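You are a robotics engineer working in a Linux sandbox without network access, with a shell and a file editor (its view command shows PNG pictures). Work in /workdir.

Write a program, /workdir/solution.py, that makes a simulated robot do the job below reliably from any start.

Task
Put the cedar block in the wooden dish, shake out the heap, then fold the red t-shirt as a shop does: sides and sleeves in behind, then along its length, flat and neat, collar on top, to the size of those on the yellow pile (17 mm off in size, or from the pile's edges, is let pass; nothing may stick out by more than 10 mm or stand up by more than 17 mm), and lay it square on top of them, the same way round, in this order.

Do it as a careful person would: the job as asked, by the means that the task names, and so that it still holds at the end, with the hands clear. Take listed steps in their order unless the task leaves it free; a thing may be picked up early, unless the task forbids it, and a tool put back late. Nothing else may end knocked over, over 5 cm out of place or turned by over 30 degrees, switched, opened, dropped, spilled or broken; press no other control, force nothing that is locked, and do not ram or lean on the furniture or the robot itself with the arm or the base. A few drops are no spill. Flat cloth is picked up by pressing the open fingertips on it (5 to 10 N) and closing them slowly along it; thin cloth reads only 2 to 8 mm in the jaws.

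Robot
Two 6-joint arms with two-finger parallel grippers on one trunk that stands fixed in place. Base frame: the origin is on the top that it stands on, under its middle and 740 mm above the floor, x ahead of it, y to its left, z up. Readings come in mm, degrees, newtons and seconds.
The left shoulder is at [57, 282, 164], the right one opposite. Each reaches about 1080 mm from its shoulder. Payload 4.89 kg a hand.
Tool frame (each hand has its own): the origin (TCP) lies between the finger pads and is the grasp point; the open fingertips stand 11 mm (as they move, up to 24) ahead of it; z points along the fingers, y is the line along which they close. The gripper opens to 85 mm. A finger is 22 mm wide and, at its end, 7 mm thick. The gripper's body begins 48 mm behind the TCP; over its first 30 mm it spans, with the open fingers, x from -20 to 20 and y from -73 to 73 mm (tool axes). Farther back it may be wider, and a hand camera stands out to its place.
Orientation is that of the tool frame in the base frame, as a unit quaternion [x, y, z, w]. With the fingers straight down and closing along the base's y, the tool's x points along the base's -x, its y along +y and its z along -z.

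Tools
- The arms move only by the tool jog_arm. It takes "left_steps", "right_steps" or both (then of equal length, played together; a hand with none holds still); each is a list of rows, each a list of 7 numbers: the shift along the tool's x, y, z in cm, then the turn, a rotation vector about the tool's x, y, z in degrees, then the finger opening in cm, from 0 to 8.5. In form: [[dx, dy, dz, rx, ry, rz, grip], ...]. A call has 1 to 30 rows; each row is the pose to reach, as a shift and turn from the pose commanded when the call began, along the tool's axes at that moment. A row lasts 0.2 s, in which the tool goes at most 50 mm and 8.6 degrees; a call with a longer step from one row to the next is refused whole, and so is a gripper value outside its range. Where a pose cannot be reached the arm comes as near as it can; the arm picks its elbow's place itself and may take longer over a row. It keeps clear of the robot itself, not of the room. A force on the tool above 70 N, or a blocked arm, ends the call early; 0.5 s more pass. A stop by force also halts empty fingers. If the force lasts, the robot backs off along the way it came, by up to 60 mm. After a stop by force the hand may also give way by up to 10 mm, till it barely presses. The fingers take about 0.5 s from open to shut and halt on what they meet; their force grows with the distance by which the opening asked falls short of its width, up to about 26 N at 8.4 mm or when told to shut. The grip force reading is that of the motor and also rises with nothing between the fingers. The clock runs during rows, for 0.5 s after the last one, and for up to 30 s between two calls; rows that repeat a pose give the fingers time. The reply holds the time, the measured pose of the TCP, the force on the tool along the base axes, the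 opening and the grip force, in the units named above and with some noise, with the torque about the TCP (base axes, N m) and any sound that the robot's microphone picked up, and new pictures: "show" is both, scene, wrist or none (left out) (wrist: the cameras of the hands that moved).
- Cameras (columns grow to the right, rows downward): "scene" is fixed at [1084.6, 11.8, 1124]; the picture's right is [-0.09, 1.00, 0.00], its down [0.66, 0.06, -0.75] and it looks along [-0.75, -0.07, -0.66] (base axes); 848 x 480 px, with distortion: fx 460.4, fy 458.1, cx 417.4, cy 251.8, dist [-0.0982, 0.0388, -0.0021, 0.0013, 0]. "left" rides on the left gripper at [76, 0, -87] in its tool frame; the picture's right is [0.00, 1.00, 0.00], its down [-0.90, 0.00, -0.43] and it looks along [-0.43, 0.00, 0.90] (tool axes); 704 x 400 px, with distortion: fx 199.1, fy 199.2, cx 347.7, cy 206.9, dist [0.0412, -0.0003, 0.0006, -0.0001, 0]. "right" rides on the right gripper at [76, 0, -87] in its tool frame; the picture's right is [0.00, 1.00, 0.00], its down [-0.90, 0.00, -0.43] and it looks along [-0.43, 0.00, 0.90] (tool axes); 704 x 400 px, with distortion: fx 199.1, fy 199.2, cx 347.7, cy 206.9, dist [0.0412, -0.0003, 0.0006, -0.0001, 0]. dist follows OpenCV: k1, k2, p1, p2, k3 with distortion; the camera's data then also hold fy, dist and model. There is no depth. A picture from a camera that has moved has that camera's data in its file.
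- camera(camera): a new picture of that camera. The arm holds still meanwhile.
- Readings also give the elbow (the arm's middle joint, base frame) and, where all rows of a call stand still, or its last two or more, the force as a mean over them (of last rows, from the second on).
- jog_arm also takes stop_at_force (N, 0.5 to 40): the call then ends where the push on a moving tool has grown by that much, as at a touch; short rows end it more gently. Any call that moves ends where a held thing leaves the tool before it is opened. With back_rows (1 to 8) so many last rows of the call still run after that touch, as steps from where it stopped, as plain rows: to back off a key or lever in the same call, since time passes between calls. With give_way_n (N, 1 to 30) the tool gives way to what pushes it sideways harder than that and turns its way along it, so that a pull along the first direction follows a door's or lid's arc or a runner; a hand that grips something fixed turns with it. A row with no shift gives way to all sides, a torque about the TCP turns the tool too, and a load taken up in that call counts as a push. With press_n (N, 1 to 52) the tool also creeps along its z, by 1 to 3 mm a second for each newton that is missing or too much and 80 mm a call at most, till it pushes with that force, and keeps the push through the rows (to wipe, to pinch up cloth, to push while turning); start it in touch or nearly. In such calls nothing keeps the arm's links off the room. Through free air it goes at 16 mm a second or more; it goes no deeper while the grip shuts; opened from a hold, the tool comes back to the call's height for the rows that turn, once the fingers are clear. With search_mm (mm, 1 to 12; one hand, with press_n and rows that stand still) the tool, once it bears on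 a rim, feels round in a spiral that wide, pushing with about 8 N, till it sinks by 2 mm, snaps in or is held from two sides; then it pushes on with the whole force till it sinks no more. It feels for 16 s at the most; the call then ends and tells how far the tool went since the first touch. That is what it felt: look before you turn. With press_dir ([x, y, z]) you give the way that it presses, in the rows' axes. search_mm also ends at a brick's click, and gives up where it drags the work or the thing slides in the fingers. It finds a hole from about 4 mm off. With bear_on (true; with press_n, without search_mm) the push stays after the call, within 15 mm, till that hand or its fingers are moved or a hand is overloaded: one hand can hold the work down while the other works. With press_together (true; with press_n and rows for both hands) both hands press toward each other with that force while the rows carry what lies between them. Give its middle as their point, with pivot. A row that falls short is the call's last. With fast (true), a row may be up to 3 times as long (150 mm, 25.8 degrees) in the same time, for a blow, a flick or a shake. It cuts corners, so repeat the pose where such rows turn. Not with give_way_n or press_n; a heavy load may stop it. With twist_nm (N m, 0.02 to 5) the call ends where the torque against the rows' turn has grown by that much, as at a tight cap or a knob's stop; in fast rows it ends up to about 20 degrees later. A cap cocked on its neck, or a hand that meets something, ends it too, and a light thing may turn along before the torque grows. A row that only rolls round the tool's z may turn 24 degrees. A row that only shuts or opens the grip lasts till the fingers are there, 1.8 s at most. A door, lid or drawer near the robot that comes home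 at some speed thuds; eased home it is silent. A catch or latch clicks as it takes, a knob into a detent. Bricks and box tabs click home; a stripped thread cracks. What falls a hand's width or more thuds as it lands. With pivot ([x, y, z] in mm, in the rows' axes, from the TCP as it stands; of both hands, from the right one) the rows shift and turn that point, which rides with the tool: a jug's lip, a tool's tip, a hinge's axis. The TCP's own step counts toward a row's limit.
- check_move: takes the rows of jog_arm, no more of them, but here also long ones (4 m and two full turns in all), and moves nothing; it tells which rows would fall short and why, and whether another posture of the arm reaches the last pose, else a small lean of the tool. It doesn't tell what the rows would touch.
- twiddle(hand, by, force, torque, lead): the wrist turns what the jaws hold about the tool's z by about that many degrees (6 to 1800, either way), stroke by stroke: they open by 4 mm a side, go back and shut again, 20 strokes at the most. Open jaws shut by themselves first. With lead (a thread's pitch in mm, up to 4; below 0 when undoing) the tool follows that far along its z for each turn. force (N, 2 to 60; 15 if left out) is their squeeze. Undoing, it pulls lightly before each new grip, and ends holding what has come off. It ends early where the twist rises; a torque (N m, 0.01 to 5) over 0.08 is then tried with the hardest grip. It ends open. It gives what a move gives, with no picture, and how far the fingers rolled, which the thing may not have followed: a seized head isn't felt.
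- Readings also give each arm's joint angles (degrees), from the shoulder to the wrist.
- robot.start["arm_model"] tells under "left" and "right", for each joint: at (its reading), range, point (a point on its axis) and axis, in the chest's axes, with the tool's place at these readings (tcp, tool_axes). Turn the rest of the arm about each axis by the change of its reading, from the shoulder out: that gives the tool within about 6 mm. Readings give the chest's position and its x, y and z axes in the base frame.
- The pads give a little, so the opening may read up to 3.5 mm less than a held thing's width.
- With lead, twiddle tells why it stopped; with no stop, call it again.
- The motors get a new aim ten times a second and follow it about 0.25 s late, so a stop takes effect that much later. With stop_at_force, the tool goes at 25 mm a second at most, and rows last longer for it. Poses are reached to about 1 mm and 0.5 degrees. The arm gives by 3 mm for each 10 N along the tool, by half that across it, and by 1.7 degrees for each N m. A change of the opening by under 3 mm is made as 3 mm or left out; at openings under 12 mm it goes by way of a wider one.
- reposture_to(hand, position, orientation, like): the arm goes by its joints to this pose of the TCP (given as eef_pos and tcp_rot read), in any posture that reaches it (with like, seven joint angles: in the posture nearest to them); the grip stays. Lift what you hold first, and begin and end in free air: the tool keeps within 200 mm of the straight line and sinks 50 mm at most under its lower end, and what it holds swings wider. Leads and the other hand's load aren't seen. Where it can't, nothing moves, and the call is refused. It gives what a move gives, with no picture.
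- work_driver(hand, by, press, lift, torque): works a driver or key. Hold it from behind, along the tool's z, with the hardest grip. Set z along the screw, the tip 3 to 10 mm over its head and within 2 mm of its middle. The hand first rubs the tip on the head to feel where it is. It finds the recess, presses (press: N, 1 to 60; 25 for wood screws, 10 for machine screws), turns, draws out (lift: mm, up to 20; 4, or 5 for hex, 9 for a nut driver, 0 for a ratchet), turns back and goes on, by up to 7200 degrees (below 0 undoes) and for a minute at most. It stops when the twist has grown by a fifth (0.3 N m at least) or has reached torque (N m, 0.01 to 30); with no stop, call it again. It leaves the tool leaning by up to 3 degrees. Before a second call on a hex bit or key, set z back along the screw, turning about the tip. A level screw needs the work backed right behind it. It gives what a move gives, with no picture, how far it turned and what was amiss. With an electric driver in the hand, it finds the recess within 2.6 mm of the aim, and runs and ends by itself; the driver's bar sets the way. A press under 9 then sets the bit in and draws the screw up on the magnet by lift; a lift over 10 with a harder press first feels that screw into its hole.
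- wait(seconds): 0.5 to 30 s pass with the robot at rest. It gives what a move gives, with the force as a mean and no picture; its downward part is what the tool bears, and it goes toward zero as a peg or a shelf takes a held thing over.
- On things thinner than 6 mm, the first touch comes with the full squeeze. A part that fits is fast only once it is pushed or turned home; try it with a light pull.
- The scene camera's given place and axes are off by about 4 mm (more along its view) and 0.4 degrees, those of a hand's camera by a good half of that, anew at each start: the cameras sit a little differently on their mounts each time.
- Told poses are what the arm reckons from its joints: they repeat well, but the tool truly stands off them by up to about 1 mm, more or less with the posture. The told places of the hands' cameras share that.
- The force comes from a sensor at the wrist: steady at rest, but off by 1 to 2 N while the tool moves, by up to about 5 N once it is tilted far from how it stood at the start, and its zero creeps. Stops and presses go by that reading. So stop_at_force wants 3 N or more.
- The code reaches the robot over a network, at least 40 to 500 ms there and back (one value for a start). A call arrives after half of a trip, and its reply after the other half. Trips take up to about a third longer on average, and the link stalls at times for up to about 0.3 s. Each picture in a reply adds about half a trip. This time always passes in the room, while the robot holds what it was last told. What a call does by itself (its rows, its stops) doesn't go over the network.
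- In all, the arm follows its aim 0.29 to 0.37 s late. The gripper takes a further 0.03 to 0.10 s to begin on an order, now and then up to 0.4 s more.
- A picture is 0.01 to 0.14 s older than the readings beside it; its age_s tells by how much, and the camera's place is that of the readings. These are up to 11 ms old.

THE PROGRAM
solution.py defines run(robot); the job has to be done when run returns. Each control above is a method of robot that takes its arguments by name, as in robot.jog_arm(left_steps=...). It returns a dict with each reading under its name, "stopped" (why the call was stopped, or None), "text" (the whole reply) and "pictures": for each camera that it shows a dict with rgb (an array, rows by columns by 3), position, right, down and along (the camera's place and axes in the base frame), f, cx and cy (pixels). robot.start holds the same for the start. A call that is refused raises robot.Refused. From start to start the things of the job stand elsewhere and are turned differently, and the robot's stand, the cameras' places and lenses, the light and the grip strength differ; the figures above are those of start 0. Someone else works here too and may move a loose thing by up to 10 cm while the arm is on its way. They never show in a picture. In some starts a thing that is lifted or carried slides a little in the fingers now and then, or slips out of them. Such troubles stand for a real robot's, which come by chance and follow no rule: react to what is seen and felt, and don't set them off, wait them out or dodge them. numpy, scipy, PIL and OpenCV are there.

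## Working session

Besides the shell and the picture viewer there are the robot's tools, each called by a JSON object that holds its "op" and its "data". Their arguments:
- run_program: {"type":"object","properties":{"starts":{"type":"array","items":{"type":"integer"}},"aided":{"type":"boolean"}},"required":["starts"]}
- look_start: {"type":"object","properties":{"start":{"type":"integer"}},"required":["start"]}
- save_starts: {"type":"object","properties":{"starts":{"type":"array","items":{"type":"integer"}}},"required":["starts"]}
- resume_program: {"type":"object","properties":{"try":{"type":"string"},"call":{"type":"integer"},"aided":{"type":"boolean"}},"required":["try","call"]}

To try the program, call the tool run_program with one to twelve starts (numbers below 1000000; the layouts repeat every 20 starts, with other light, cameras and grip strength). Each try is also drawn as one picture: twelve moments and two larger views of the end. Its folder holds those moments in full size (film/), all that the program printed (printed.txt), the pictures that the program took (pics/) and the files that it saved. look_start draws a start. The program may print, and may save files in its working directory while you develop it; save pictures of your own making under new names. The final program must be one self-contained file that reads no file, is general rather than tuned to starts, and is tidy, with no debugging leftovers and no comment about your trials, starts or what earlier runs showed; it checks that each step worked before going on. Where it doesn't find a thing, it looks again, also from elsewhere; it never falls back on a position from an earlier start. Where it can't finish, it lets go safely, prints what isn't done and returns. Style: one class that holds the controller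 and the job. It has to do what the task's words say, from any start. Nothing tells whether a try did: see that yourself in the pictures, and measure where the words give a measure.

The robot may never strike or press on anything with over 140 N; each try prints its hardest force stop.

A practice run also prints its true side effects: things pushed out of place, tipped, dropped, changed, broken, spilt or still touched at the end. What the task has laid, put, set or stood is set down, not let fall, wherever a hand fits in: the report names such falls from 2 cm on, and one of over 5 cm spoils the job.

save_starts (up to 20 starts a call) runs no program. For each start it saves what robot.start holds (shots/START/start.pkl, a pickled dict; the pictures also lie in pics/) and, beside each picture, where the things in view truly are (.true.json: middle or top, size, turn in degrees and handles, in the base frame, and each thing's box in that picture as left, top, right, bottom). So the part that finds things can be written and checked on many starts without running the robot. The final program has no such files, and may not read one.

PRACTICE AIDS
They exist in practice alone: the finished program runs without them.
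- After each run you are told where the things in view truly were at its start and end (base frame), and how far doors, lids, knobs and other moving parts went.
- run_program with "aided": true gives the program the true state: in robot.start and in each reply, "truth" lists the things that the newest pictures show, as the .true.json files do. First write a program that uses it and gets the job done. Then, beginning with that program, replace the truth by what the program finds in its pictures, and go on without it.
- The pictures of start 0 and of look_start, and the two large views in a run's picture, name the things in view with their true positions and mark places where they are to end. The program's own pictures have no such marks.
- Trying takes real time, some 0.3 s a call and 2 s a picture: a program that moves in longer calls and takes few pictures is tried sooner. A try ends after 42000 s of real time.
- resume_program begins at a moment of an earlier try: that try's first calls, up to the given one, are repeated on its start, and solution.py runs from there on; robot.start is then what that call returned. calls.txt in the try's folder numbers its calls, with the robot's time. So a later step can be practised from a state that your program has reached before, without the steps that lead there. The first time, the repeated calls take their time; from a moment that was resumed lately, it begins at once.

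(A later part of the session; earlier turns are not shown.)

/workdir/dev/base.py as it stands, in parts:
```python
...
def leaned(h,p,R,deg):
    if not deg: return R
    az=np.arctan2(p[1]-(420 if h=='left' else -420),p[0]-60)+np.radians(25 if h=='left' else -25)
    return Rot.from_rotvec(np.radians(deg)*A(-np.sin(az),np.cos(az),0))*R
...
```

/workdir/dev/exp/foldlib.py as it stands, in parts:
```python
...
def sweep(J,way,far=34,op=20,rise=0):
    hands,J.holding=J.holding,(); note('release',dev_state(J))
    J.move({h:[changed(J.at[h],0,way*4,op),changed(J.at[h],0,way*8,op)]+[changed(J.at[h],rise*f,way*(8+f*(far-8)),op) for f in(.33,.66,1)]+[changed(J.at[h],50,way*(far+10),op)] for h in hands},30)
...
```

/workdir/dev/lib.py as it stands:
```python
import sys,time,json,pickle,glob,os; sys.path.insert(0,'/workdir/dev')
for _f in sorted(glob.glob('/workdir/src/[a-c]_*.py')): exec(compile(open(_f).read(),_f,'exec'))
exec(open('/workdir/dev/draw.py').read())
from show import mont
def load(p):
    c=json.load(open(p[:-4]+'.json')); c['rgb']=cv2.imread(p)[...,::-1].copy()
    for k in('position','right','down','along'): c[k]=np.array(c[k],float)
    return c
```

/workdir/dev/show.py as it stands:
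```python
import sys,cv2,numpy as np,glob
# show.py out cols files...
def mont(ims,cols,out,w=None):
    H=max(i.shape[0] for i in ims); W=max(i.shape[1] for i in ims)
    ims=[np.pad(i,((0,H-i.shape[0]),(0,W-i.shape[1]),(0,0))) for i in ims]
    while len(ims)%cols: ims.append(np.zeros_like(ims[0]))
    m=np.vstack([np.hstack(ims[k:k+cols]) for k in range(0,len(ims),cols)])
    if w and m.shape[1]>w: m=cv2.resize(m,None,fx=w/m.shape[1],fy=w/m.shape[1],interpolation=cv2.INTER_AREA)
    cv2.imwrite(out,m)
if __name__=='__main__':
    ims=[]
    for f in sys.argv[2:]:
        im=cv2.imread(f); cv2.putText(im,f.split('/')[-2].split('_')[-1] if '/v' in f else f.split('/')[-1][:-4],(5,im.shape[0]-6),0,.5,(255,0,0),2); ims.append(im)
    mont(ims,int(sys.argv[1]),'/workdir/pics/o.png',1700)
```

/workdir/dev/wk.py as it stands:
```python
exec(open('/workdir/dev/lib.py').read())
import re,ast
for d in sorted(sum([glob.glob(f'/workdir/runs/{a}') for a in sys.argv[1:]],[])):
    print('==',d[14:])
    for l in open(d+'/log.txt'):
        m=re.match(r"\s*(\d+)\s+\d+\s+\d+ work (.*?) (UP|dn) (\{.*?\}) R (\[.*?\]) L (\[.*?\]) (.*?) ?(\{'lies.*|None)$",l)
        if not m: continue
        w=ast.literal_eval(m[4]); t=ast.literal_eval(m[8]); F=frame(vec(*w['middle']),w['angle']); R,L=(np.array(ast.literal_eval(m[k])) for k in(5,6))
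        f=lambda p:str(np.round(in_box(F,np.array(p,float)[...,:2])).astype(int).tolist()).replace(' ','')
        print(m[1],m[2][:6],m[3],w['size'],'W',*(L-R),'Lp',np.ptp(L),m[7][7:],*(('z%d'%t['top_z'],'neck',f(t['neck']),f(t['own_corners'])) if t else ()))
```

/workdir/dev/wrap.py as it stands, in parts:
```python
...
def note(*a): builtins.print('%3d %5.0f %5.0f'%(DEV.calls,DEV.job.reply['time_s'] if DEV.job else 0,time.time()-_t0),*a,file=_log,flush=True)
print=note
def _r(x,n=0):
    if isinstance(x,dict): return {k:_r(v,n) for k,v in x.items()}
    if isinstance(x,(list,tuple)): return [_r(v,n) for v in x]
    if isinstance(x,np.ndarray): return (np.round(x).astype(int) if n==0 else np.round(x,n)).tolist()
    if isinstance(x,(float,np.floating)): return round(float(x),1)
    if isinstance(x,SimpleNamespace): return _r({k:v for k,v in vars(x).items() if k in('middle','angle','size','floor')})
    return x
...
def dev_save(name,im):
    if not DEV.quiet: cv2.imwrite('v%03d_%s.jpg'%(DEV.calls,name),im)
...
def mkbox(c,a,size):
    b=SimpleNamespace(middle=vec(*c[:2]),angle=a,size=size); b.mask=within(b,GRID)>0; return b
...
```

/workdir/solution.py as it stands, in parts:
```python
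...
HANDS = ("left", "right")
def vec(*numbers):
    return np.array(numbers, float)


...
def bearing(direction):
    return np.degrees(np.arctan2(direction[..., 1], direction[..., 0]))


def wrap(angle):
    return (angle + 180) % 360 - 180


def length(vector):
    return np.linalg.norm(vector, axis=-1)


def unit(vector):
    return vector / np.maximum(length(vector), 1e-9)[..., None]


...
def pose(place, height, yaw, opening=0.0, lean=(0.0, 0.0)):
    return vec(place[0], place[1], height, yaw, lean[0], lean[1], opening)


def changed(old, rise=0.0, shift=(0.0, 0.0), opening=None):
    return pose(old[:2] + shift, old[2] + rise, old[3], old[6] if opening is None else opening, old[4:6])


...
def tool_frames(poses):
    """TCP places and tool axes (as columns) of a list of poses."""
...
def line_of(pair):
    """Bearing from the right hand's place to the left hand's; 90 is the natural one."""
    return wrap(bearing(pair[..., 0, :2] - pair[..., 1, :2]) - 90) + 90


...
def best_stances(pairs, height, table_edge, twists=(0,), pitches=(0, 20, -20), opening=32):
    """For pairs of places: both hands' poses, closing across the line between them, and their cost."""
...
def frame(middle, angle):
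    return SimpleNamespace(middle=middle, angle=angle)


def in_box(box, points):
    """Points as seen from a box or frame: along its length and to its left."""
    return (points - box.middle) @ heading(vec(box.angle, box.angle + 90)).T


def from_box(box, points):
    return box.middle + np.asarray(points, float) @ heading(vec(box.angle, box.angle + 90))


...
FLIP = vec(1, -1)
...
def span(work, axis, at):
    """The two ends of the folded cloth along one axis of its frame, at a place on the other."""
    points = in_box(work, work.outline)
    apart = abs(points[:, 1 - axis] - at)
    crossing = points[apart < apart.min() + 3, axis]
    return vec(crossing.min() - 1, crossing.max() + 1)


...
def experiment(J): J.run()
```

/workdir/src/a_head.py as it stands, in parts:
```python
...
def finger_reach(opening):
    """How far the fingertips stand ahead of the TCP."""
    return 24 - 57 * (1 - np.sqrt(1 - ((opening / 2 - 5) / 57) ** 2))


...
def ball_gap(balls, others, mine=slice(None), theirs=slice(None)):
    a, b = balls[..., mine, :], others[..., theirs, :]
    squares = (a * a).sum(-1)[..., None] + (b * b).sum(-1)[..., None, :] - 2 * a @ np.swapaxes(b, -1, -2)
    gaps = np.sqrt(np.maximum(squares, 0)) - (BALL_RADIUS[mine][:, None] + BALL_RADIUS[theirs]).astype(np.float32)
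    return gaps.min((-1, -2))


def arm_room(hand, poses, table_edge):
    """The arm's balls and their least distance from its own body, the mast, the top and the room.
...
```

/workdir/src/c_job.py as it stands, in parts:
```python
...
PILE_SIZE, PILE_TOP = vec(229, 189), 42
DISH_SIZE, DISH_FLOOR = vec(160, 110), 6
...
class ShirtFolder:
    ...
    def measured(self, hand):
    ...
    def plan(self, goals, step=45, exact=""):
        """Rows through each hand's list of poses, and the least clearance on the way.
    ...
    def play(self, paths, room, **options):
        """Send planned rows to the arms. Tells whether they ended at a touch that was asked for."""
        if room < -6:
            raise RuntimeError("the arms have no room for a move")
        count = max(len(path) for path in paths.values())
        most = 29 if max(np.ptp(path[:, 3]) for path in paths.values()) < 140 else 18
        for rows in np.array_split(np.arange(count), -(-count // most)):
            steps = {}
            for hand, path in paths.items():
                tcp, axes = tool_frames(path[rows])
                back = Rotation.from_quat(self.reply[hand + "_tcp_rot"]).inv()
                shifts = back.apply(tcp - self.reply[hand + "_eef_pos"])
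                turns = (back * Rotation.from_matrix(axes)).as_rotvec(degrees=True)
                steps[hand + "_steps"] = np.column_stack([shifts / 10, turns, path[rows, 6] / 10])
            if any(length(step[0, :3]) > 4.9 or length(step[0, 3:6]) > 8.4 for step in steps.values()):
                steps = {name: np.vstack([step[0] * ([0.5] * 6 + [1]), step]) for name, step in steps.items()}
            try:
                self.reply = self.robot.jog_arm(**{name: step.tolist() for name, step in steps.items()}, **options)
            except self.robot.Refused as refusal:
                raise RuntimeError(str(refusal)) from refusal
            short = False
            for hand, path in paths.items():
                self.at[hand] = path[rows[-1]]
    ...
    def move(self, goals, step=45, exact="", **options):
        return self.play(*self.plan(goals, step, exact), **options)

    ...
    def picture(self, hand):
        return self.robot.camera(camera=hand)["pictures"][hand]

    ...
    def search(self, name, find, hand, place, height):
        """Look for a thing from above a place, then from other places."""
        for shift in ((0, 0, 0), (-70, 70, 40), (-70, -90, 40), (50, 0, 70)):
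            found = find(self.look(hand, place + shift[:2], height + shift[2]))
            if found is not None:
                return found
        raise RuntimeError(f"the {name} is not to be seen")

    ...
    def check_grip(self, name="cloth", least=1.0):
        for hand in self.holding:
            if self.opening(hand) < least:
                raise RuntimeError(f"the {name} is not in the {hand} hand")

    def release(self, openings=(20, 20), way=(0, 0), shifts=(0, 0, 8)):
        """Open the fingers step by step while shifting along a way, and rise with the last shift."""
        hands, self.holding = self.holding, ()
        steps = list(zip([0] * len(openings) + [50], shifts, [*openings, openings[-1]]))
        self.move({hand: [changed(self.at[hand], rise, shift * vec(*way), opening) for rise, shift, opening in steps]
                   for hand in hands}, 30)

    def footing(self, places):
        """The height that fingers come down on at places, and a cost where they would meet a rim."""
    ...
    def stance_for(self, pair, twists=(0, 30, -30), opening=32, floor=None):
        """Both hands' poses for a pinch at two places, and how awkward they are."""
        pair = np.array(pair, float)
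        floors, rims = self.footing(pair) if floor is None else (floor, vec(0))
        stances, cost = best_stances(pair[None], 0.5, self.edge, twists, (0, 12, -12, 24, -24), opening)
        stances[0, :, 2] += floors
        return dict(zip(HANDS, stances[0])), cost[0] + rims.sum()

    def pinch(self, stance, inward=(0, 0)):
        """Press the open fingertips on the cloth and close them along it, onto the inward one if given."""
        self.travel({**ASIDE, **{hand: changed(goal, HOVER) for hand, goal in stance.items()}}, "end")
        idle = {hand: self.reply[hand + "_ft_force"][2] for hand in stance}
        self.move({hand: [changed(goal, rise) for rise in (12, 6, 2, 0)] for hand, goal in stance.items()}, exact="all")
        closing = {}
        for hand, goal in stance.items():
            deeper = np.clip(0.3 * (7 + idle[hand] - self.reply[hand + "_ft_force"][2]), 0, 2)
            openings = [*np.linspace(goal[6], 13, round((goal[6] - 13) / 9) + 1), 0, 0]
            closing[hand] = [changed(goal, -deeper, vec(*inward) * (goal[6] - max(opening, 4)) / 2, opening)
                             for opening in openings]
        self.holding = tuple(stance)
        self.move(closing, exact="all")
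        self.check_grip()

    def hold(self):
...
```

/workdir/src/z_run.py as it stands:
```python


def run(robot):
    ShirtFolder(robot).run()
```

View /workdir/pics/o.png

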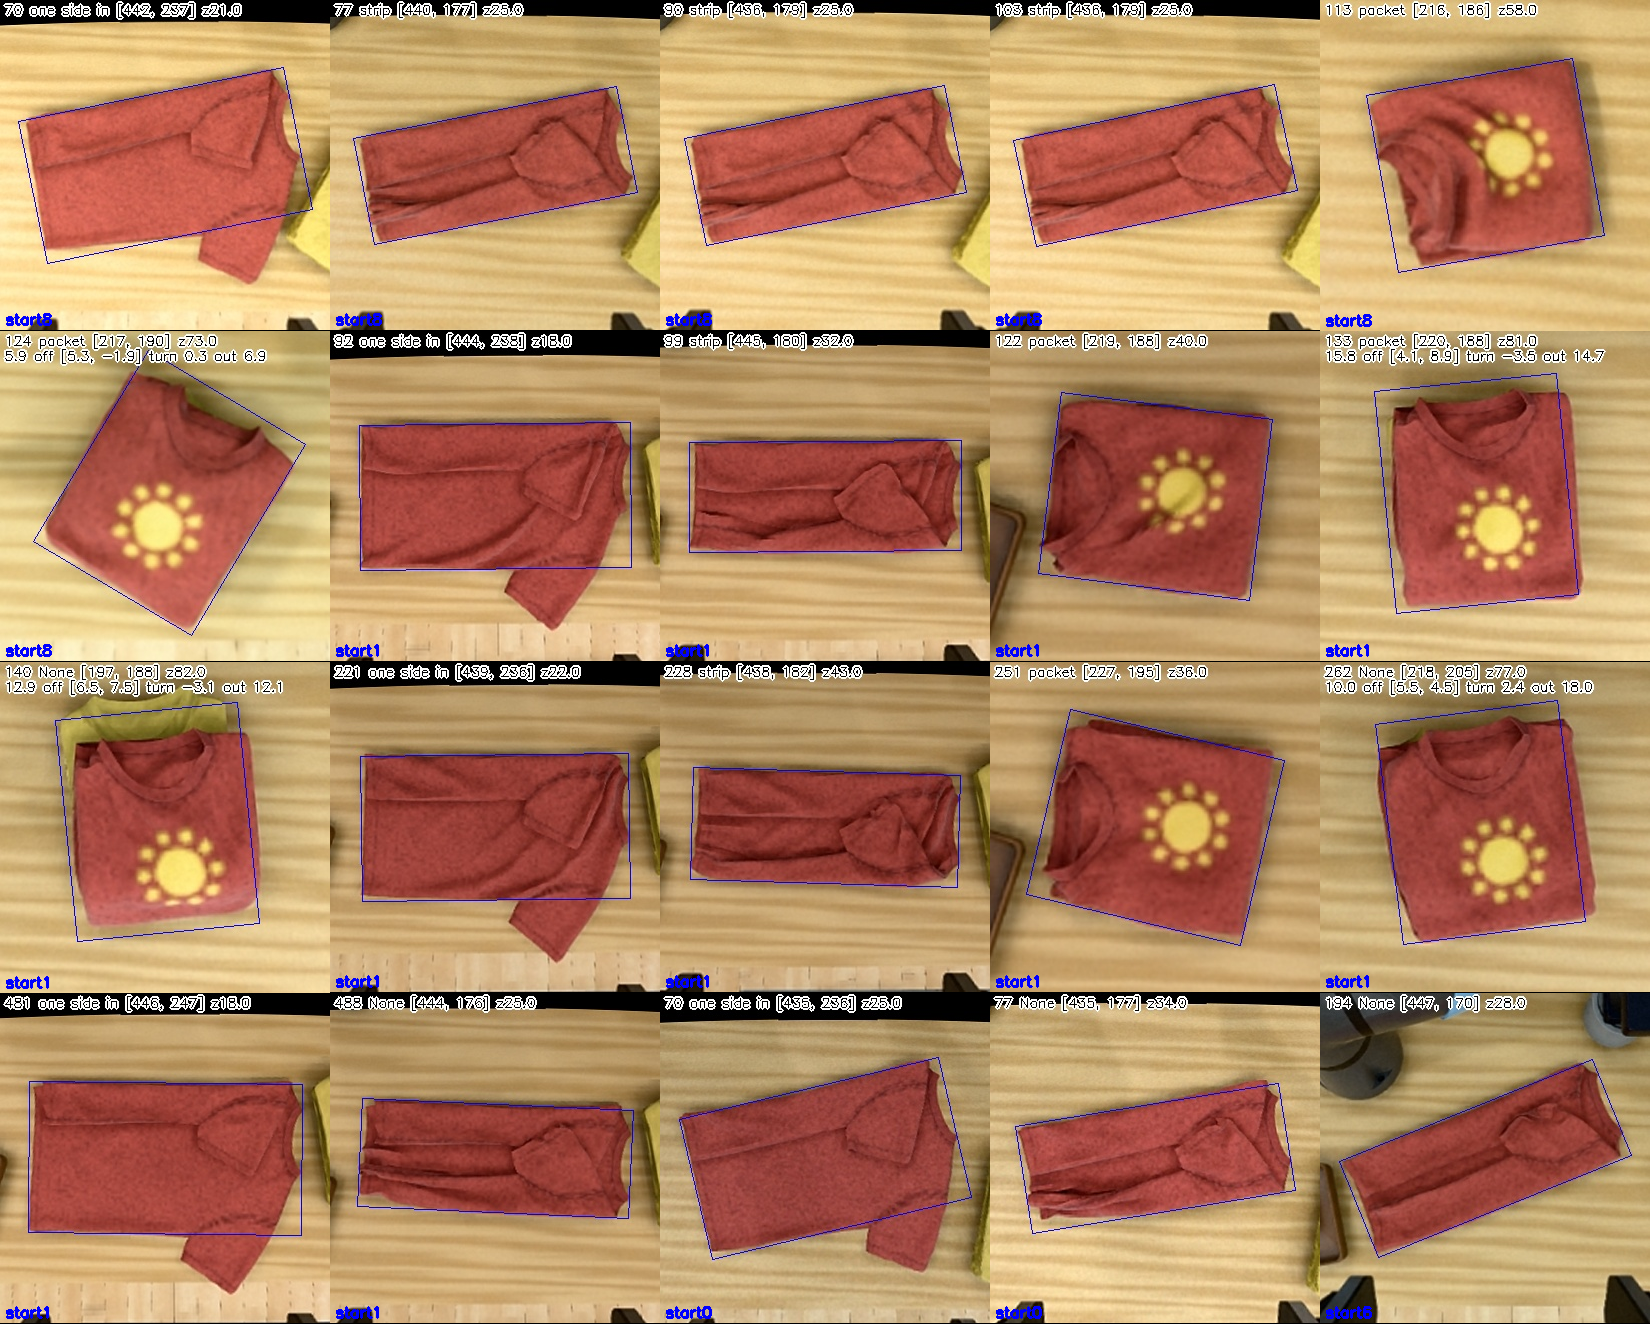

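```bash
cd /workdir && python3 - <<'E'
p='src/c_job.py'; s=open(p).read()
def rep(a,b):
    global s
    assert s.count(a)==1,a
    s=s.replace(a,b)
rep('''                tcp, axes = tool_frames(path[rows])
                back = Rotation.from_quat(self.reply[hand + "_tcp_rot"]).inv()
                shifts = back.apply(tcp - self.reply[hand + "_eef_pos"])
                turns = (back * Rotation.from_matrix(axes)).as_rotvec(degrees=True)
                steps[hand + "_steps"] = np.column_stack([shifts / 10, turns, path[rows, 6] / 10])
''','''                begin = self.at[hand] if hand in self.holding else self.measured(hand)
                tcp, axes = tool_frames(np.vstack([begin, path[rows]]))
                turns = Rotation.from_matrix(axes[0].T @ axes[1:]).as_rotvec(degrees=True)
                steps[hand + "_steps"] = np.column_stack([(tcp[1:] - tcp[0]) @ axes[0] / 10, turns, path[rows, 6] / 10])
''')
rep('''        hands, self.holding = self.holding, ()
        steps = list(zip([0] * len(openings) + [50], shifts, [*openings, openings[-1]]))
        self.move({hand: [changed(self.at[hand], rise, shift * vec(*way), opening) for rise, shift, opening in steps]
                   for hand in hands}, 30)
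''','''        steps = list(zip([0] * len(openings) + [50], shifts, [*openings, openings[-1]]))
        self.move({hand: [changed(self.at[hand], rise, shift * vec(*way), opening) for rise, shift, opening in steps]
                   for hand in self.holding}, 30)
        self.holding = ()
''')
rep('''        idle = {hand: self.reply[hand + "_ft_force"][2] for hand in stance}
        self.move({hand: [changed(goal, rise) for rise in (12, 6, 2, 0)] for hand, goal in stance.items()}, exact="all")
        closing = {}
        for hand, goal in stance.items():
            deeper = np.clip(0.3 * (7 + idle[hand] - self.reply[hand + "_ft_force"][2]), 0, 2)
            openings = [*np.linspace(goal[6], 13, round((goal[6] - 13) / 9) + 1), 0, 0]
            closing[hand] = [changed(goal, -deeper, vec(*inward) * (goal[6] - max(opening, 4)) / 2, opening)
                             for opening in openings]
        self.holding = tuple(stance)
        self.move(closing, exact="all")
        self.check_grip()
''','''        closing = {}
        for hand, goal in stance.items():
            openings = [*np.linspace(goal[6], 13, round((goal[6] - 13) / 9) + 1), 0, 0]
            closing[hand] = [changed(goal, rise) for rise in (12, 6, 2, 0)]
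            closing[hand] += [changed(goal, 0, vec(*inward) * (goal[6] - max(opening, 4)) / 2, opening) for opening in openings]
        self.move(closing, exact="all")
        self.holding = tuple(stance)
        self.check_grip()
''')
open(p,'w').write(s)
E
cat > dev/exp/lab.py <<'E'
STATES={'8:70':((381,-99),101.5,(450,224),150,(479,-528),179),'0:70':((372,-74),103.3,(471,262),170,(442,-495),175),'1:92':((416,-176),90.6,(417,155),185,(473,-518),161)}
def setup(J,key,work=None,edge=624.):
    w,a,p,pa,d,da=STATES[key]; J.edge=edge; J.pile=mkbox(p,float(pa),PILE_SIZE); J.dish=mkbox(d,da,DISH_SIZE); J.work=frame(vec(*w),a) if work is None else frame(vec(*work[:2]),work[2]); DEV.step='fold'
def ft(J): return ' '.join('%s o=%.1f z%.1f F%s'%(h[0],J.opening(h),J.measured(h)[2],_r(np.array(J.reply[h+'_ft_force']),1)) for h in HANDS)
PROBE=set()
def probe(J,name):
    if DEV.step in PROBE:
        dev_save('p'+name,np.vstack([np.asarray(J.picture(h)['rgb'])[150:400,190:510,::-1] for h in HANDS])); note('  ',name,ft(J))
def fold_over(J,feet,targets,bite,land,tilt=0,over=(0,0),sweep=(34,34),rise=(0,0),high=28,op=20):
    way=unit((targets-feet).sum(0)); places,choices=feet-way*bite/2,[]
    for order in([0,1],[1,0]):
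        twist=wrap(2*(bearing(way)+90-line_of(places[order])))/2
        stance,cost=J.stance_for(places[order],(twist,),bite+4,floor=0)
        cost+=best_stances(targets[order][None],8,J.edge,(twist,),(0,22,-22,44,-44))[1][0]; choices.append((cost,stance,order))
    _,stance,order=min(choices,key=lambda c:c[0])
    for g in stance.values(): g[4:6]-=way*tilt
    J.pinch(stance,way); probe(J,'pinch'); arcs={}
    for h,k in zip(HANDS,order):
        s=J.at[h]; chord=targets[k]-s[:2]+way*over[k]
        arcs[h]=[pose(s[:2]+chord*(1-np.cos(np.pi*f))/2-way*over[k]*max(f-.7,0)/.3,max(.375*length(chord),high)*np.sin(np.pi*f)+land[k]*f**.5,s[3],0,s[4:6]*(1-f)) for f in[*np.linspace(0,1,15)[1:],1]]
    if DEV.step in PROBE:
        J.move({h:a[:9] for h,a in arcs.items()},30); probe(J,'top'); J.move({h:a[9:] for h,a in arcs.items()},30)
    else: J.move(arcs,30)
    J.check_grip(); probe(J,'land'); note('release',ft(J))
    rows={h:[changed(J.at[h],0,way*4,op),changed(J.at[h],0,way*8,op)]+[changed(J.at[h],rise[k]*f,way*(8+f*(sweep[k]-8)),op) for f in(.33,.66,1)]+[changed(J.at[h],50,way*(sweep[k]+10),op)] for h,k in zip(HANDS,order)}
    if DEV.step in PROBE:
        for n,a,b in(('open',0,2),('swept',2,5),('up',5,6)): J.move({h:r[a:b] for h,r in rows.items()},30); probe(J,n)
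    else: J.move(rows,30)
    J.holding=()
def second_side(J,work,W=(176,186),hembite=29,**k):
    DEV.step='side'; points=in_box(work,work.outline); fold=work.size[1]/2
    hem=np.median([span(work,0,fold-v)[0] for v in range(30,210,15)]); side=np.median([span(work,1,hem+u)[0] for u in range(15,65,8)])
    cuff=points[(points@vec(.1,-1)).argmax()]; feet=np.array([(hem+16,side+hembite),cuff+(0,32)])
    targets=feet*FLIP+2*np.outer(fold-vec(*W),(0,1)); J.work=frame(from_box(work,(0,fold-91)),work.angle); note('side feet',_r(feet),_r(targets),W,hembite,k)
    fold_over(J,from_box(work,feet),from_box(work,targets),28,**k)
def collar_down(J,work,half=70,bite=27,L=228,**k):
    DEV.step='collar'; low,high=(np.median([span(work,1,u).mean() for u in st]) for st in((-190,-175,-150),(130,150,170)))
    fold=work.size[0]/2-L; feet=np.array([(span(work,0,high+v)[1]-bite,high+v) for v in(half,-half)])
    targets=feet*-FLIP+(2*fold,low-high); J.work=frame(from_box(work,(fold-L/2-15,0)),work.angle); note('collar feet',_r(feet),_r(targets),k)
    fold_over(J,from_box(work,feet),from_box(work,targets),bite+1,**k)
E
cat > dev/build.py <<'E'
import sys,glob
parts=[open(f).read() for f in sorted(glob.glob('/workdir/src/[a-y]_*.py'))]
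if sys.argv[1]=='final': parts.append(open('/workdir/src/z_run.py').read())
else:
    parts+=['\n'+open('/workdir/dev/'+f).read() for f in('draw.py','wrap.py','exp/'+sys.argv[1]+'.py')]
    if len(sys.argv)>2: parts.append('def experiment(J):\n'+''.join('    '+l+'\n' for l in sys.argv[2].split('\n')))
open('/workdir/solution.py','w').write(''.join(parts)); compile(''.join(parts),'s','exec')
E
python3 dev/build.py lab "setup(J,'8:70'); PROBE.update(['side','collar'])
second_side(J,J.see_work(),W=(170,186),hembite=22,land=(9,11))
collar_down(J,J.see_work(),land=(14,14),tilt=5)
J.see_work()"; sed -n 60,75p runs/028_start8/calls.txt | cut -c1-150
```

```text
60 152.3 s jog_arm
61 155.8 s jog_arm
62 157.4 s jog_arm
63 164.8 s jog_arm
64 169.6 s jog_arm
65 172.7 s jog_arm
66 176.8 s jog_arm
67 181.0 s jog_arm
68 182.6 s jog_arm
69 187.3 s jog_arm
70 187.3 s camera
71 191.7 s jog_arm
72 193.2 s jog_arm
73 194.9 s jog_arm
74 198.7 s jog_arm
75 200.8 s jog_arm
```

{"op": "resume_program", "data": {"try": "028_start8", "call": 70, "aided": true}}

```text
start 8: the program ran to its end; ended at 242 s after 46 calls; force stops 0; side effects: none; picture: runs/029_start8/film.png
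truly, at the start (base frame, mm): cedar block middle [466.0, 214.0, 51.0], turned 74.0 degrees; wooden dish top [479.0, -528.0, 5.0], turned 89.0 degrees; red t-shirt middle [102.0, 175.0, 31.0], its own corners (two of the hem, then the upper outer ends) [[168.0, 162.0, 2.0], [110.0, 171.0, 2.0], [90.0, 277.0, 1.0], [139.0, 90.0, 1.0]], the middle of its top edge [5.0, 205.0, 2.0], 21% lying open; folded child t-shirt middle [450.0, 224.0, 31.0], turned 60.0 degrees; folded child t-shirt middle [454.0, 225.0, 10.0], turned 58.0 degrees
truly, at the end (base frame, mm): cedar block middle [478.0, -527.0, 14.0], turned 0.0 degrees; wooden dish top [479.0, -528.0, 5.0], turned 89.0 degrees; red t-shirt middle [377.0, -256.0, 14.0], its own corners (two of the hem, then the upper outer ends) [[433.0, -327.0, 9.0], [393.0, -331.0, 11.0], [432.0, -301.0, 18.0], [394.0, -198.0, 6.0]], the middle of its top edge [415.0, -369.0, 2.0], 28% lying open; folded child t-shirt middle [449.0, 223.0, 31.0], turned 59.0 degrees; folded child t-shirt middle [453.0, 224.0, 10.0], turned 57.0 degrees
ok 241 2450
```

```bash
cd /workdir; cut -c1-260 runs/029_start8/log.txt; python3 dev/wk.py '029*'; python3 dev/show.py 6 runs/029_start8/v*_p*; cp pics/o.png pics/o1.png; python3 dev/show.py 3 runs/029_start8/v*work*
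```

```text
  2   189  1908 work one side in dn {'middle': [381, -99], 'angle': 101.5, 'size': [441, 237]} R [-100, -105, -111, -118, -167, -207, -184, -99] L [123, 119, 118, 118, 118, 118, 119, 121]  {'lies_open': 0.73, 'top_z': 21, 'own_corners': [[519, -293, 2], [384, 
  2   189  1908 side feet [[-198, -80], [98, -183]] [[-198, -23], [98, 48]] (170, 186) 22 {'land': (9, 11)}
  4   196  1940 pinched l[541, 34, 0, -78, 0, 0] o=3.0 F[2, 1, 6] r[499, -277, 0, 102, 0, 0] o=2.2 F[1, 0, 5]
  6   196  1947    pinch l o=3.0 z2.5 F[2.2, 1.0, 5.7] r o=2.2 z2.7 F[1.3, 0.2, 5.4]
  9   198  1994    top l o=3.0 z86.8 F[0.6, 0.4, -0.6] r o=2.2 z32.2 F[0.3, -0.2, 0.2]
 12   200  2032    land l o=3.0 z11.4 F[0.8, 0.2, 1.0] r o=2.2 z9.0 F[-0.3, -0.3, 0.1]
 12   200  2032 release l o=3.0 z11.4 F[0.8, 0.2, 1.0] r o=2.2 z9.0 F[-0.3, -0.3, 0.1]
 15   202  2065    open l o=20.0 z10.8 F[0.1, 0.5, 0.5] r o=20.4 z9.0 F[0.4, 0.0, 0.2]
 18   204  2097    swept l o=19.6 z10.9 F[0.4, 0.2, -0.1] r o=20.4 z8.9 F[0.3, -0.1, -0.2]
 21   205  2116    up l o=19.6 z61.1 F[0.2, 0.7, -0.6] r o=20.4 z58.8 F[-0.1, -0.2, -0.5]
 23   209  2122 work strip dn {'middle': [352, -105], 'angle': 101.0, 'size': [437, 177]} R [-83, -85, -88, -89, -89, -88, -88, -87] L [89, 86, 86, 88, 89, 88, 90, 92]  {'lies_open': 0.51, 'top_z': 23, 'own_corners': [[430, -308, 10], [388, -305, 18], [376, 41
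 23   209  2122 collar feet [[179, 72], [182, -68]] [[-198, 72], [-202, -68]] {'land': (14, 14), 'tilt': 5}
 26   219  2177 pinched l[384, 87, 0, -169, -1, 5] o=3.0 F[0, 3, 8] r[247, 56, 2, 11, -13, 3] o=4.1 F[0, 2, 8]
 28   219  2184    pinch l o=3.0 z3.9 F[-0.1, 3.2, 7.8] r o=4.1 z5.5 F[0.4, 1.5, 8.2]
 31   224  2290    top l o=2.2 z141.6 F[0.0, 0.4, 0.2] r o=4.1 z138.6 F[-0.1, 1.0, 0.9]
 34   228  2354    land l o=2.2 z14.8 F[0.8, 0.1, 1.3] r o=4.1 z15.6 F[-0.8, 0.1, 4.7]
 34   228  2354 release l o=2.2 z14.8 F[0.8, 0.1, 1.3] r o=4.1 z15.6 F[-0.8, 0.1, 4.7]
 37   230  2380    open l o=20.4 z14.3 F[0.6, 0.3, -0.4] r o=20.7 z14.6 F[-0.4, 2.1, 4.5]
 40   231  2411    swept l o=20.4 z13.8 F[0.4, 0.4, 0.0] r o=21.1 z14.5 F[-0.9, 2.2, 5.0]
 43   233  2442    up l o=20.4 z64.2 F[0.1, 0.7, 0.1] r o=20.0 z63.5 F[-0.6, 0.2, 0.2]
 46   241  2450 work packet UP {'middle': [382, -273], 'angle': 107.7, 'size': [232, 185]} R [-81, -88, -95, -96, -94, -93, -92, -93] L [93, 94, 94, 92, 92, 93, 92, 92]  {'lies_open': 0.28, 'top_z': 53, 'own_corners': [[433, -327, 9], [393, -331, 11], [432, -3
== 029_start8
2 one si dn [441, 237] W 223 224 229 236 285 325 303 220 Lp 5  z21 neck [207,22] [[-218,-97],[-202,38],[141,-23],[112,-216]]
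23 strip dn [437, 177] W 172 171 174 177 178 176 178 179 Lp 6  z23 neck [205,-8] [[-214,-38],[-203,3],[139,-51],[110,53]]
46 packet UP [232, 185] W 174 182 189 188 186 186 184 185 Lp 2  z53 neck [-101,-2] [[-67,-32],[-59,7],[-42,-39],[68,-34]]
```

View /workdir/pics/o1.png

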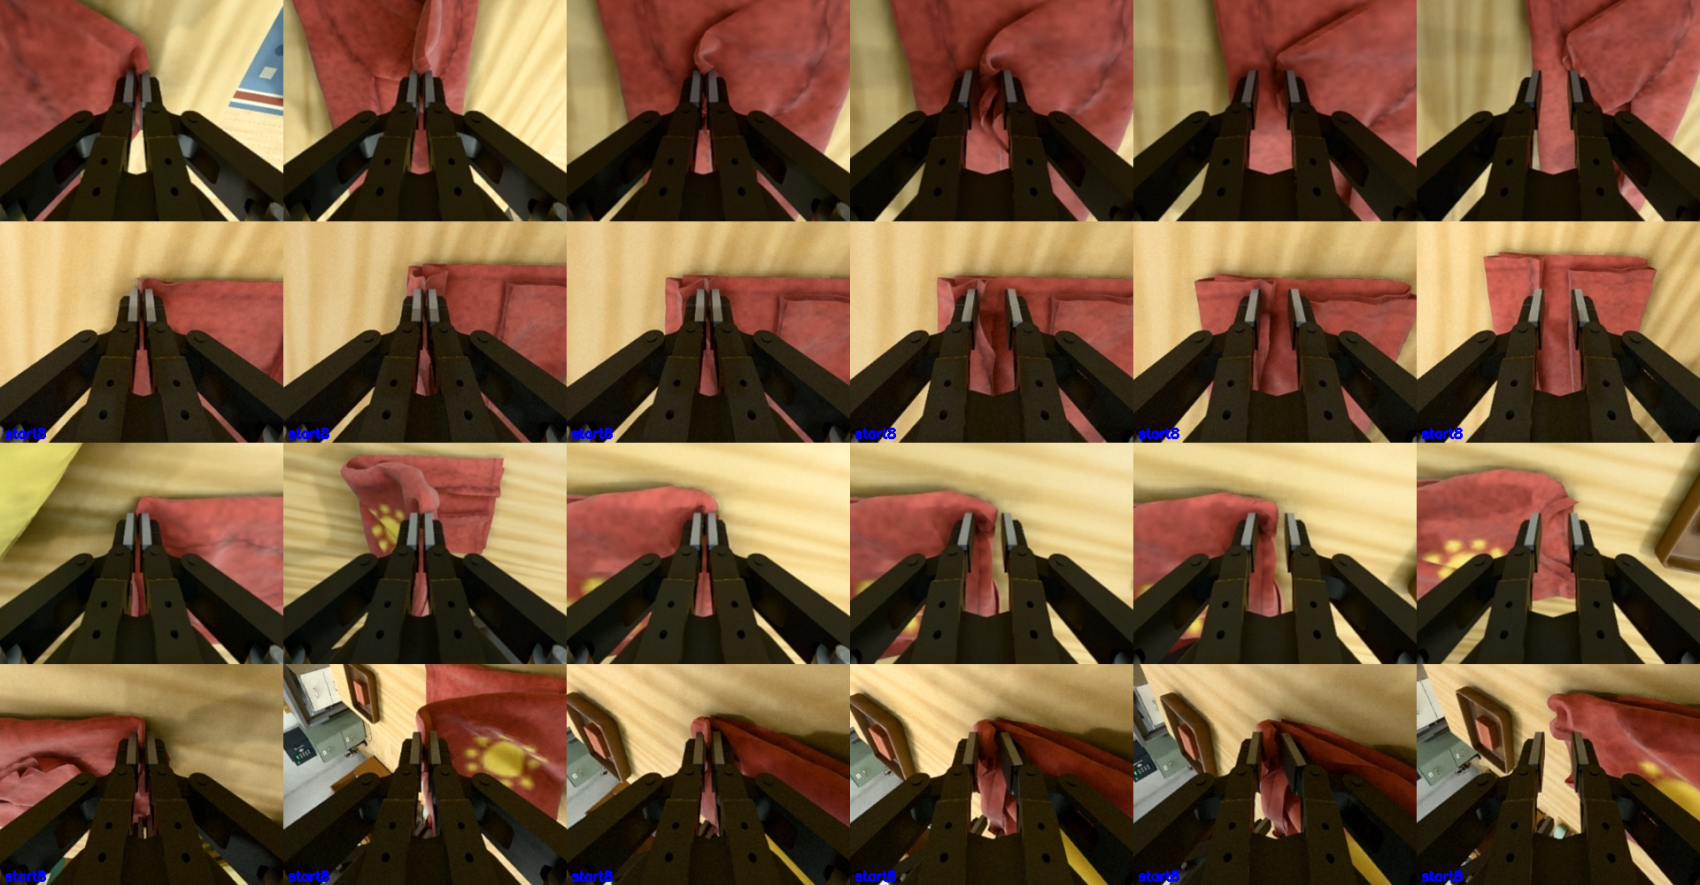

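View /workdir/pics/o.png

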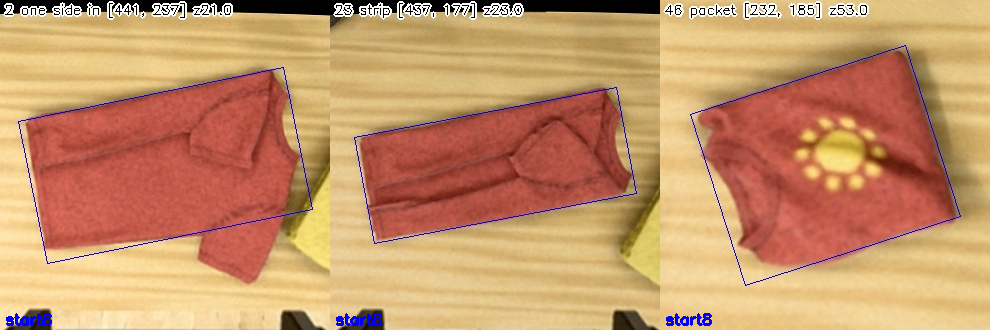

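```bash
cd /workdir && cat > dev/ed.py <<'E'
class Ed:
    def __init__(s,p): s.p='/workdir/'+p; s.s=open(s.p).read()
    def __call__(s,a,b):
        assert s.s.count(a)==1,(s.s.count(a),a)
        s.s=s.s.replace(a,b); open(s.p,'w').write(s.s)
    def func(s,name,new,indent='    '):
        import re
        i=s.s.index('\n'+indent+'def '+name+'(')+1
        m=re.search(r'\n\n+(?='+indent+r'[^ \n]|[^ \n])',s.s[i:]); j=i+m.start()+1 if m else len(s.s)
        s.s=s.s[:i]+new.strip('\n')+'\n'+s.s[j:] if new.strip() else s.s[:i]+s.s[j:].lstrip('\n'); open(s.p,'w').write(s.s)
A,B,C=Ed('src/a_head.py'),Ed('src/b_see.py'),Ed('src/c_job.py')
E
python3 - <<'E'
exec(open('/workdir/dev/ed.py').read())
A('''the place of the fingertips (x, y, z), the yaw of the tool (the fingers close at right angles
to it), the lean of the wrist away from the upright (along x and y) and the finger opening.''','''the place of the fingertips (x, y) and the height of their lowest corner, the yaw of the tool (the
fingers close at right angles to it), the lean of the wrist (along x and y) and the finger opening.''')
A.func('finger_reach','''
def fingertips(axes, opening):
    """From the TCP to the middle of the fingertips, at the height of their lowest corner."""
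    reach = 24 - 57 * (1 - np.sqrt(1 - ((opening / 2 - 5) / 57) ** 2))
    drop = 9 * abs(axes[..., 2:, 0]) + (opening / 2 + 5) * abs(axes[..., 2:, 1])
    return axes[..., 2] * reach - drop * vec(0, 0, 1)
''','')
A('poses[:, :3] - axes[..., 2] * finger_reach(poses[:, 6:]), axes','poses[:, :3] - fingertips(axes, poses[:, 6:]), axes')
A('''    leaned[~fixed, 2] = np.maximum(leaned[:, 2], 3 + 15 * np.sin(np.radians(length(leaned[:, 4:6]))))[~fixed]
''','')
A('height + 9 * abs(np.sin(np.radians(pitches)))','height')
C('axes[:, 2] * finger_reach(opening)','fingertips(axes, opening)')
L=Ed('dev/exp/lab.py')
L("g[4:6]-=way*tilt","g[4:6]-=way*tilt; g[2]-=.3*tilt")
L("else: J.move(arcs,30)","else: J.move(arcs,step,**({'fast':True} if step>50 else {}))")
L("high=28,op=20)","high=28,op=20,step=30,n=15,arc=.375)")
L("np.linspace(0,1,15)","np.linspace(0,1,n)")
L("max(.375*","max(arc*")
L("    if DEV.step in PROBE:\n        J.move({h:a[:9]","    if 'top' in PROBE:\n        J.move({h:a[:9]")
L("note('release',ft(J))","note('release',ft(J),[_r(J.at[h][:6]) for h in HANDS])")
E
python3 dev/build.py lab "setup(J,'8:70',(352,-105,101.))
collar_down(J,J.see_work(),land=(15,15),tilt=5,step=46)
J.see_work()"; grep -n camera runs/029_start8/calls.txt | tail -22 | tr '\n' ';'
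```

```text
81:81 200.6 s camera;82:82 200.7 s camera;84:84 202.0 s camera;85:85 202.1 s camera;87:87 203.6 s camera;88:88 203.7 s camera;90:90 205.0 s camera;91:91 205.1 s camera;93:93 209.4 s camera;97:97 219.4 s camera;98:98 219.5 s camera;100:100 224.2 s camera;101:101 224.3 s camera;103:103 228.2 s camera;104:104 228.3 s camera;106:106 229.6 s camera;107:107 229.7 s camera;109:109 231.2 s camera;110:110 231.3 s camera;112:112 233.5 s camera;113:113 233.6 s camera;116:116 241.2 s camera;
```

{"op": "resume_program", "data": {"try": "029_start8", "call": 93, "aided": true}}

```text
start 8: the program ran to its end; ended at 234 s after 10 calls; force stops 0; side effects: none; picture: runs/030_start8/film.png
truly, at the start (base frame, mm): cedar block middle [466.0, 214.0, 51.0], turned 74.0 degrees; wooden dish top [479.0, -528.0, 5.0], turned 89.0 degrees; red t-shirt middle [102.0, 175.0, 31.0], its own corners (two of the hem, then the upper outer ends) [[168.0, 162.0, 2.0], [110.0, 171.0, 2.0], [90.0, 277.0, 1.0], [139.0, 90.0, 1.0]], the middle of its top edge [5.0, 205.0, 2.0], 21% lying open; folded child t-shirt middle [450.0, 224.0, 31.0], turned 60.0 degrees; folded child t-shirt middle [454.0, 225.0, 10.0], turned 58.0 degrees
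truly, at the end (base frame, mm): cedar block middle [478.0, -527.0, 14.0], turned 0.0 degrees; wooden dish top [479.0, -528.0, 5.0], turned 89.0 degrees; red t-shirt middle [373.0, -220.0, 14.0], its own corners (two of the hem, then the upper outer ends) [[431.0, -301.0, 9.0], [388.0, -302.0, 14.0], [421.0, -246.0, 20.0], [349.0, -213.0, 16.0]], the middle of its top edge [402.0, -327.0, 2.0], 27% lying open; folded child t-shirt middle [449.0, 223.0, 31.0], turned 59.0 degrees; folded child t-shirt middle [453.0, 224.0, 10.0], turned 57.0 degrees
ok 234 313
```

```bash
cd /workdir && cat > dev/last.sh <<'E'
cd /workdir; n=${1:-$(ls runs | tail -1 | cut -c1-3)}; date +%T; grep -hv ' work \|find_' runs/${n}_*/log.txt | cut -c1-230; python3 dev/wk.py "$n*"; python3 dev/show.py 5 runs/${n}_*/v*
E
sh dev/last.sh
```

```text
22:10:49
  2   211   173 collar feet [[179, 72], [182, -68]] [[-198, 73], [-201, -67]] {'land': (15, 15), 'tilt': 5, 'step': 46}
  5   221   203 pinched l[384, 87, -1, -169, -1, 5] o=6.7 F[0, 4, 11] r[247, 56, -1, 11, -13, 3] o=4.4 F[0, 3, 10]
  6   225   270 release l o=1.5 z15.4 F[1.1, 0.1, 0.8] r o=4.1 z15.7 F[0.0, -0.3, 4.3] [[456, -290, 15, -169, 0, 0], [318, -313, 15, 11, 0, 0]]
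== 030_start8
2 strip dn [437, 177] W 172 173 174 178 178 177 178 179 Lp 5  z23 neck [205,-9] [[-214,-37],[-203,4],[139,-52],[110,53]]
10 packet UP [234, 183] W 174 175 177 182 183 185 185 185 Lp 7  z41 neck [-97,-8] [[-77,-41],[-70,1],[-21,-42],[25,23]]
```

View /workdir/pics/o.png

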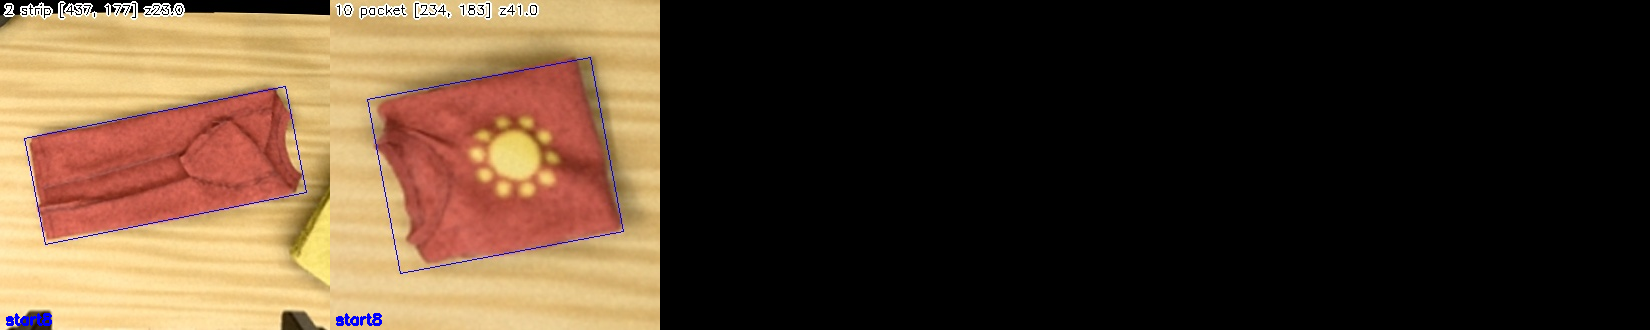

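```bash
cd /workdir && ls runs/029_start8/pics | tail -30 | tr '\n' ' '; python3 - <<'E'
exec(open('/workdir/dev/lib.py').read())
for f in sorted(glob.glob('runs/029_start8/pics/*right.json'))[-8:]:
    c=json.load(open(f)); z=np.array(c['along'])*.9-np.array(c['down'])*.43; print(f[-14:],np.round(c['position']),np.round(z,2))
for lean in (0,-12,-24,-40):
    P={'left':vec(456,-290,15,-169,0,0,0)[None],'right':vec(318,-313,15,11,lean,0,0)[None]}
    (l,lr),(r,rr)=(arm_room(h,P[h],624) for h in HANDS); print(lean,lr,rr,ball_gap(l,r))
E
```

```text
116_right.json 116_right.png 119_right.json 119_right.png 123_left.json 123_left.png 124_right.json 124_right.png 127_left.json 127_left.png 128_right.json 128_right.png 130_left.json 130_left.png 131_right.json 131_right.png 133_left.json 133_left.png 134_right.json 134_right.png 136_left.json 136_left.png 137_right.json 137_right.png 139_left.json 139_left.png 140_right.json 140_right.png 144_right.json 144_right.png 119_right.json [ 354. -107.  487.] [-0.15  0.   -0.99]
124_right.json [151.  45.  97.] [ 0.23 -0.04 -0.97]
128_right.json [ 195. -159.  208.] [ 0.28 -0.63 -0.72]
131_right.json [ 217. -275.   94.] [ 0.26 -0.52 -0.81]
134_right.json [ 218. -282.   93.] [ 0.27 -0.52 -0.81]
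137_right.json [ 224. -296.   87.] [ 0.25 -0.63 -0.73]
140_right.json [ 226. -318.  142.] [ 0.26 -0.52 -0.81]
144_right.json [ 363. -229.  476.] [-0.   -0.14 -0.99]
0 [95.22891235] [19.74627086] [28.535187]
-12 [95.22891235] [-23.07768471] [68.94078]
-24 [95.22891235] [-68.73313472] [80.852234]
-40 [95.22891235] [-231.88008118] [90.7455]
```

View /workdir/runs/030_start8/film.png

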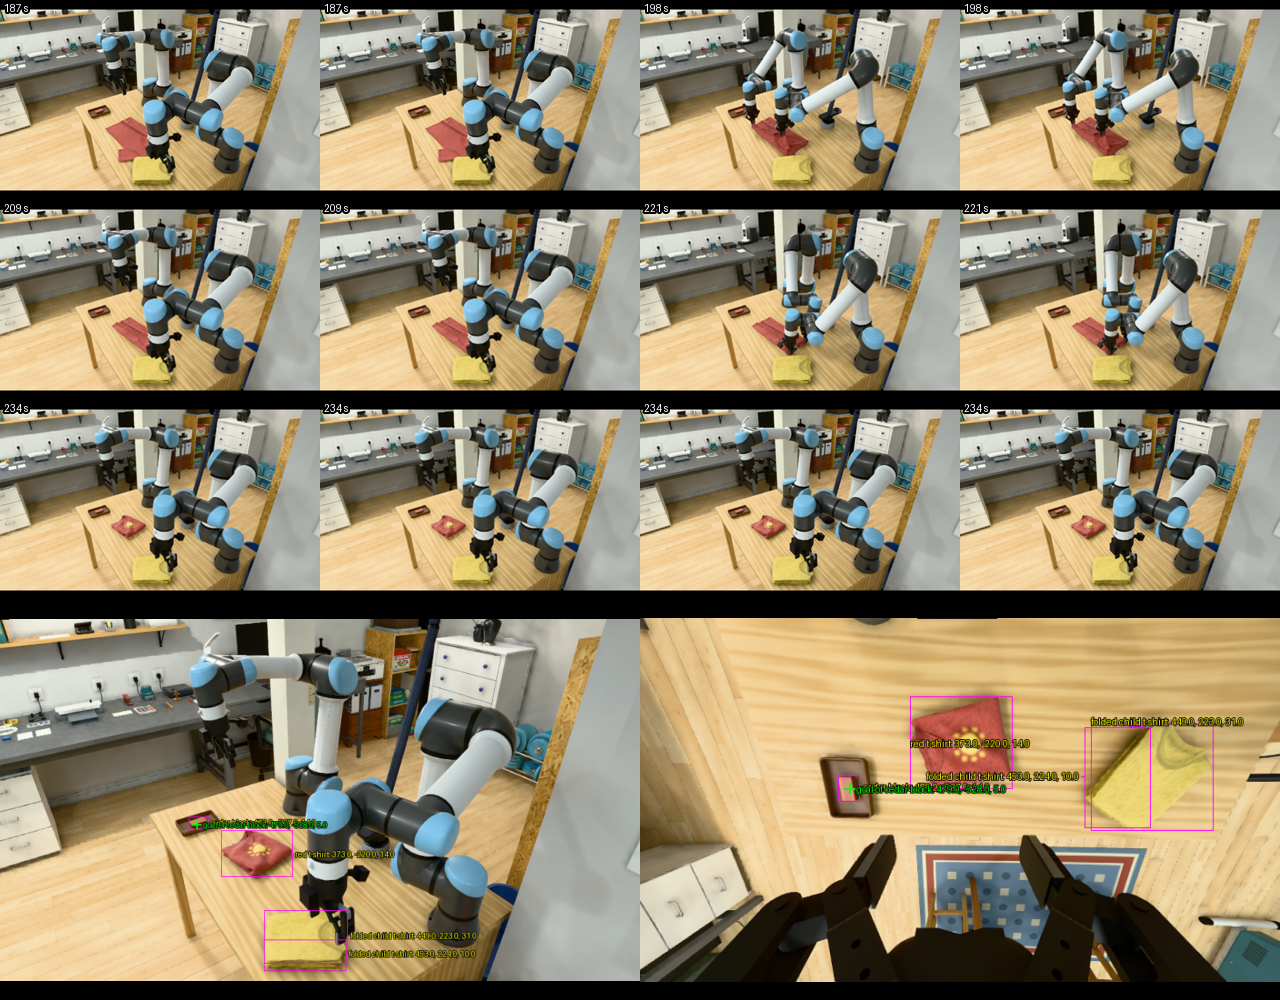

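```bash
cd /workdir && python3 - <<'E'
exec(open('/workdir/dev/ed.py').read())
L=Ed('dev/exp/lab.py')
L("high)*np.sin(np.pi*f)+land","high)*(np.sin(np.pi*f) if not p else 1-abs(np.cos(np.pi*f))**p)+land")
L("arc=.375)","arc=.375,p=0)")
L("    if 'top' in PROBE:","    note('arc leans',{h:_r(q[::2,4:6]) for h,q in J.plan(arcs,step)[0].items() if abs(q[:,4:6]).max()>6})\n    if 'top' in PROBE:")
E
python3 dev/build.py lab "setup(J,'8:70',(352,-105,101.))
collar_down(J,J.see_work(),land=(16,16),tilt=5,step=46,p=2,arc=.25)
J.see_work()"
```

```text
(no output)
```

{"op": "resume_program", "data": {"try": "029_start8", "call": 93, "aided": true}}

```text
start 8: the program ran to its end; ended at 234 s after 10 calls; force stops 0; side effects: none; picture: runs/031_start8/film.png
truly, at the start (base frame, mm): cedar block middle [466.0, 214.0, 51.0], turned 74.0 degrees; wooden dish top [479.0, -528.0, 5.0], turned 89.0 degrees; red t-shirt middle [102.0, 175.0, 31.0], its own corners (two of the hem, then the upper outer ends) [[168.0, 162.0, 2.0], [110.0, 171.0, 2.0], [90.0, 277.0, 1.0], [139.0, 90.0, 1.0]], the middle of its top edge [5.0, 205.0, 2.0], 21% lying open; folded child t-shirt middle [450.0, 224.0, 31.0], turned 60.0 degrees; folded child t-shirt middle [454.0, 225.0, 10.0], turned 58.0 degrees
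truly, at the end (base frame, mm): cedar block middle [478.0, -527.0, 14.0], turned 0.0 degrees; wooden dish top [479.0, -528.0, 5.0], turned 89.0 degrees; red t-shirt middle [379.0, -224.0, 13.0], its own corners (two of the hem, then the upper outer ends) [[441.0, -325.0, 11.0], [392.0, -327.0, 14.0], [432.0, -252.0, 15.0], [352.0, -194.0, 13.0]], the middle of its top edge [404.0, -321.0, 13.0], 26% lying open; folded child t-shirt middle [449.0, 223.0, 31.0], turned 59.0 degrees; folded child t-shirt middle [453.0, 224.0, 10.0], turned 57.0 degrees
ok 234 130
```

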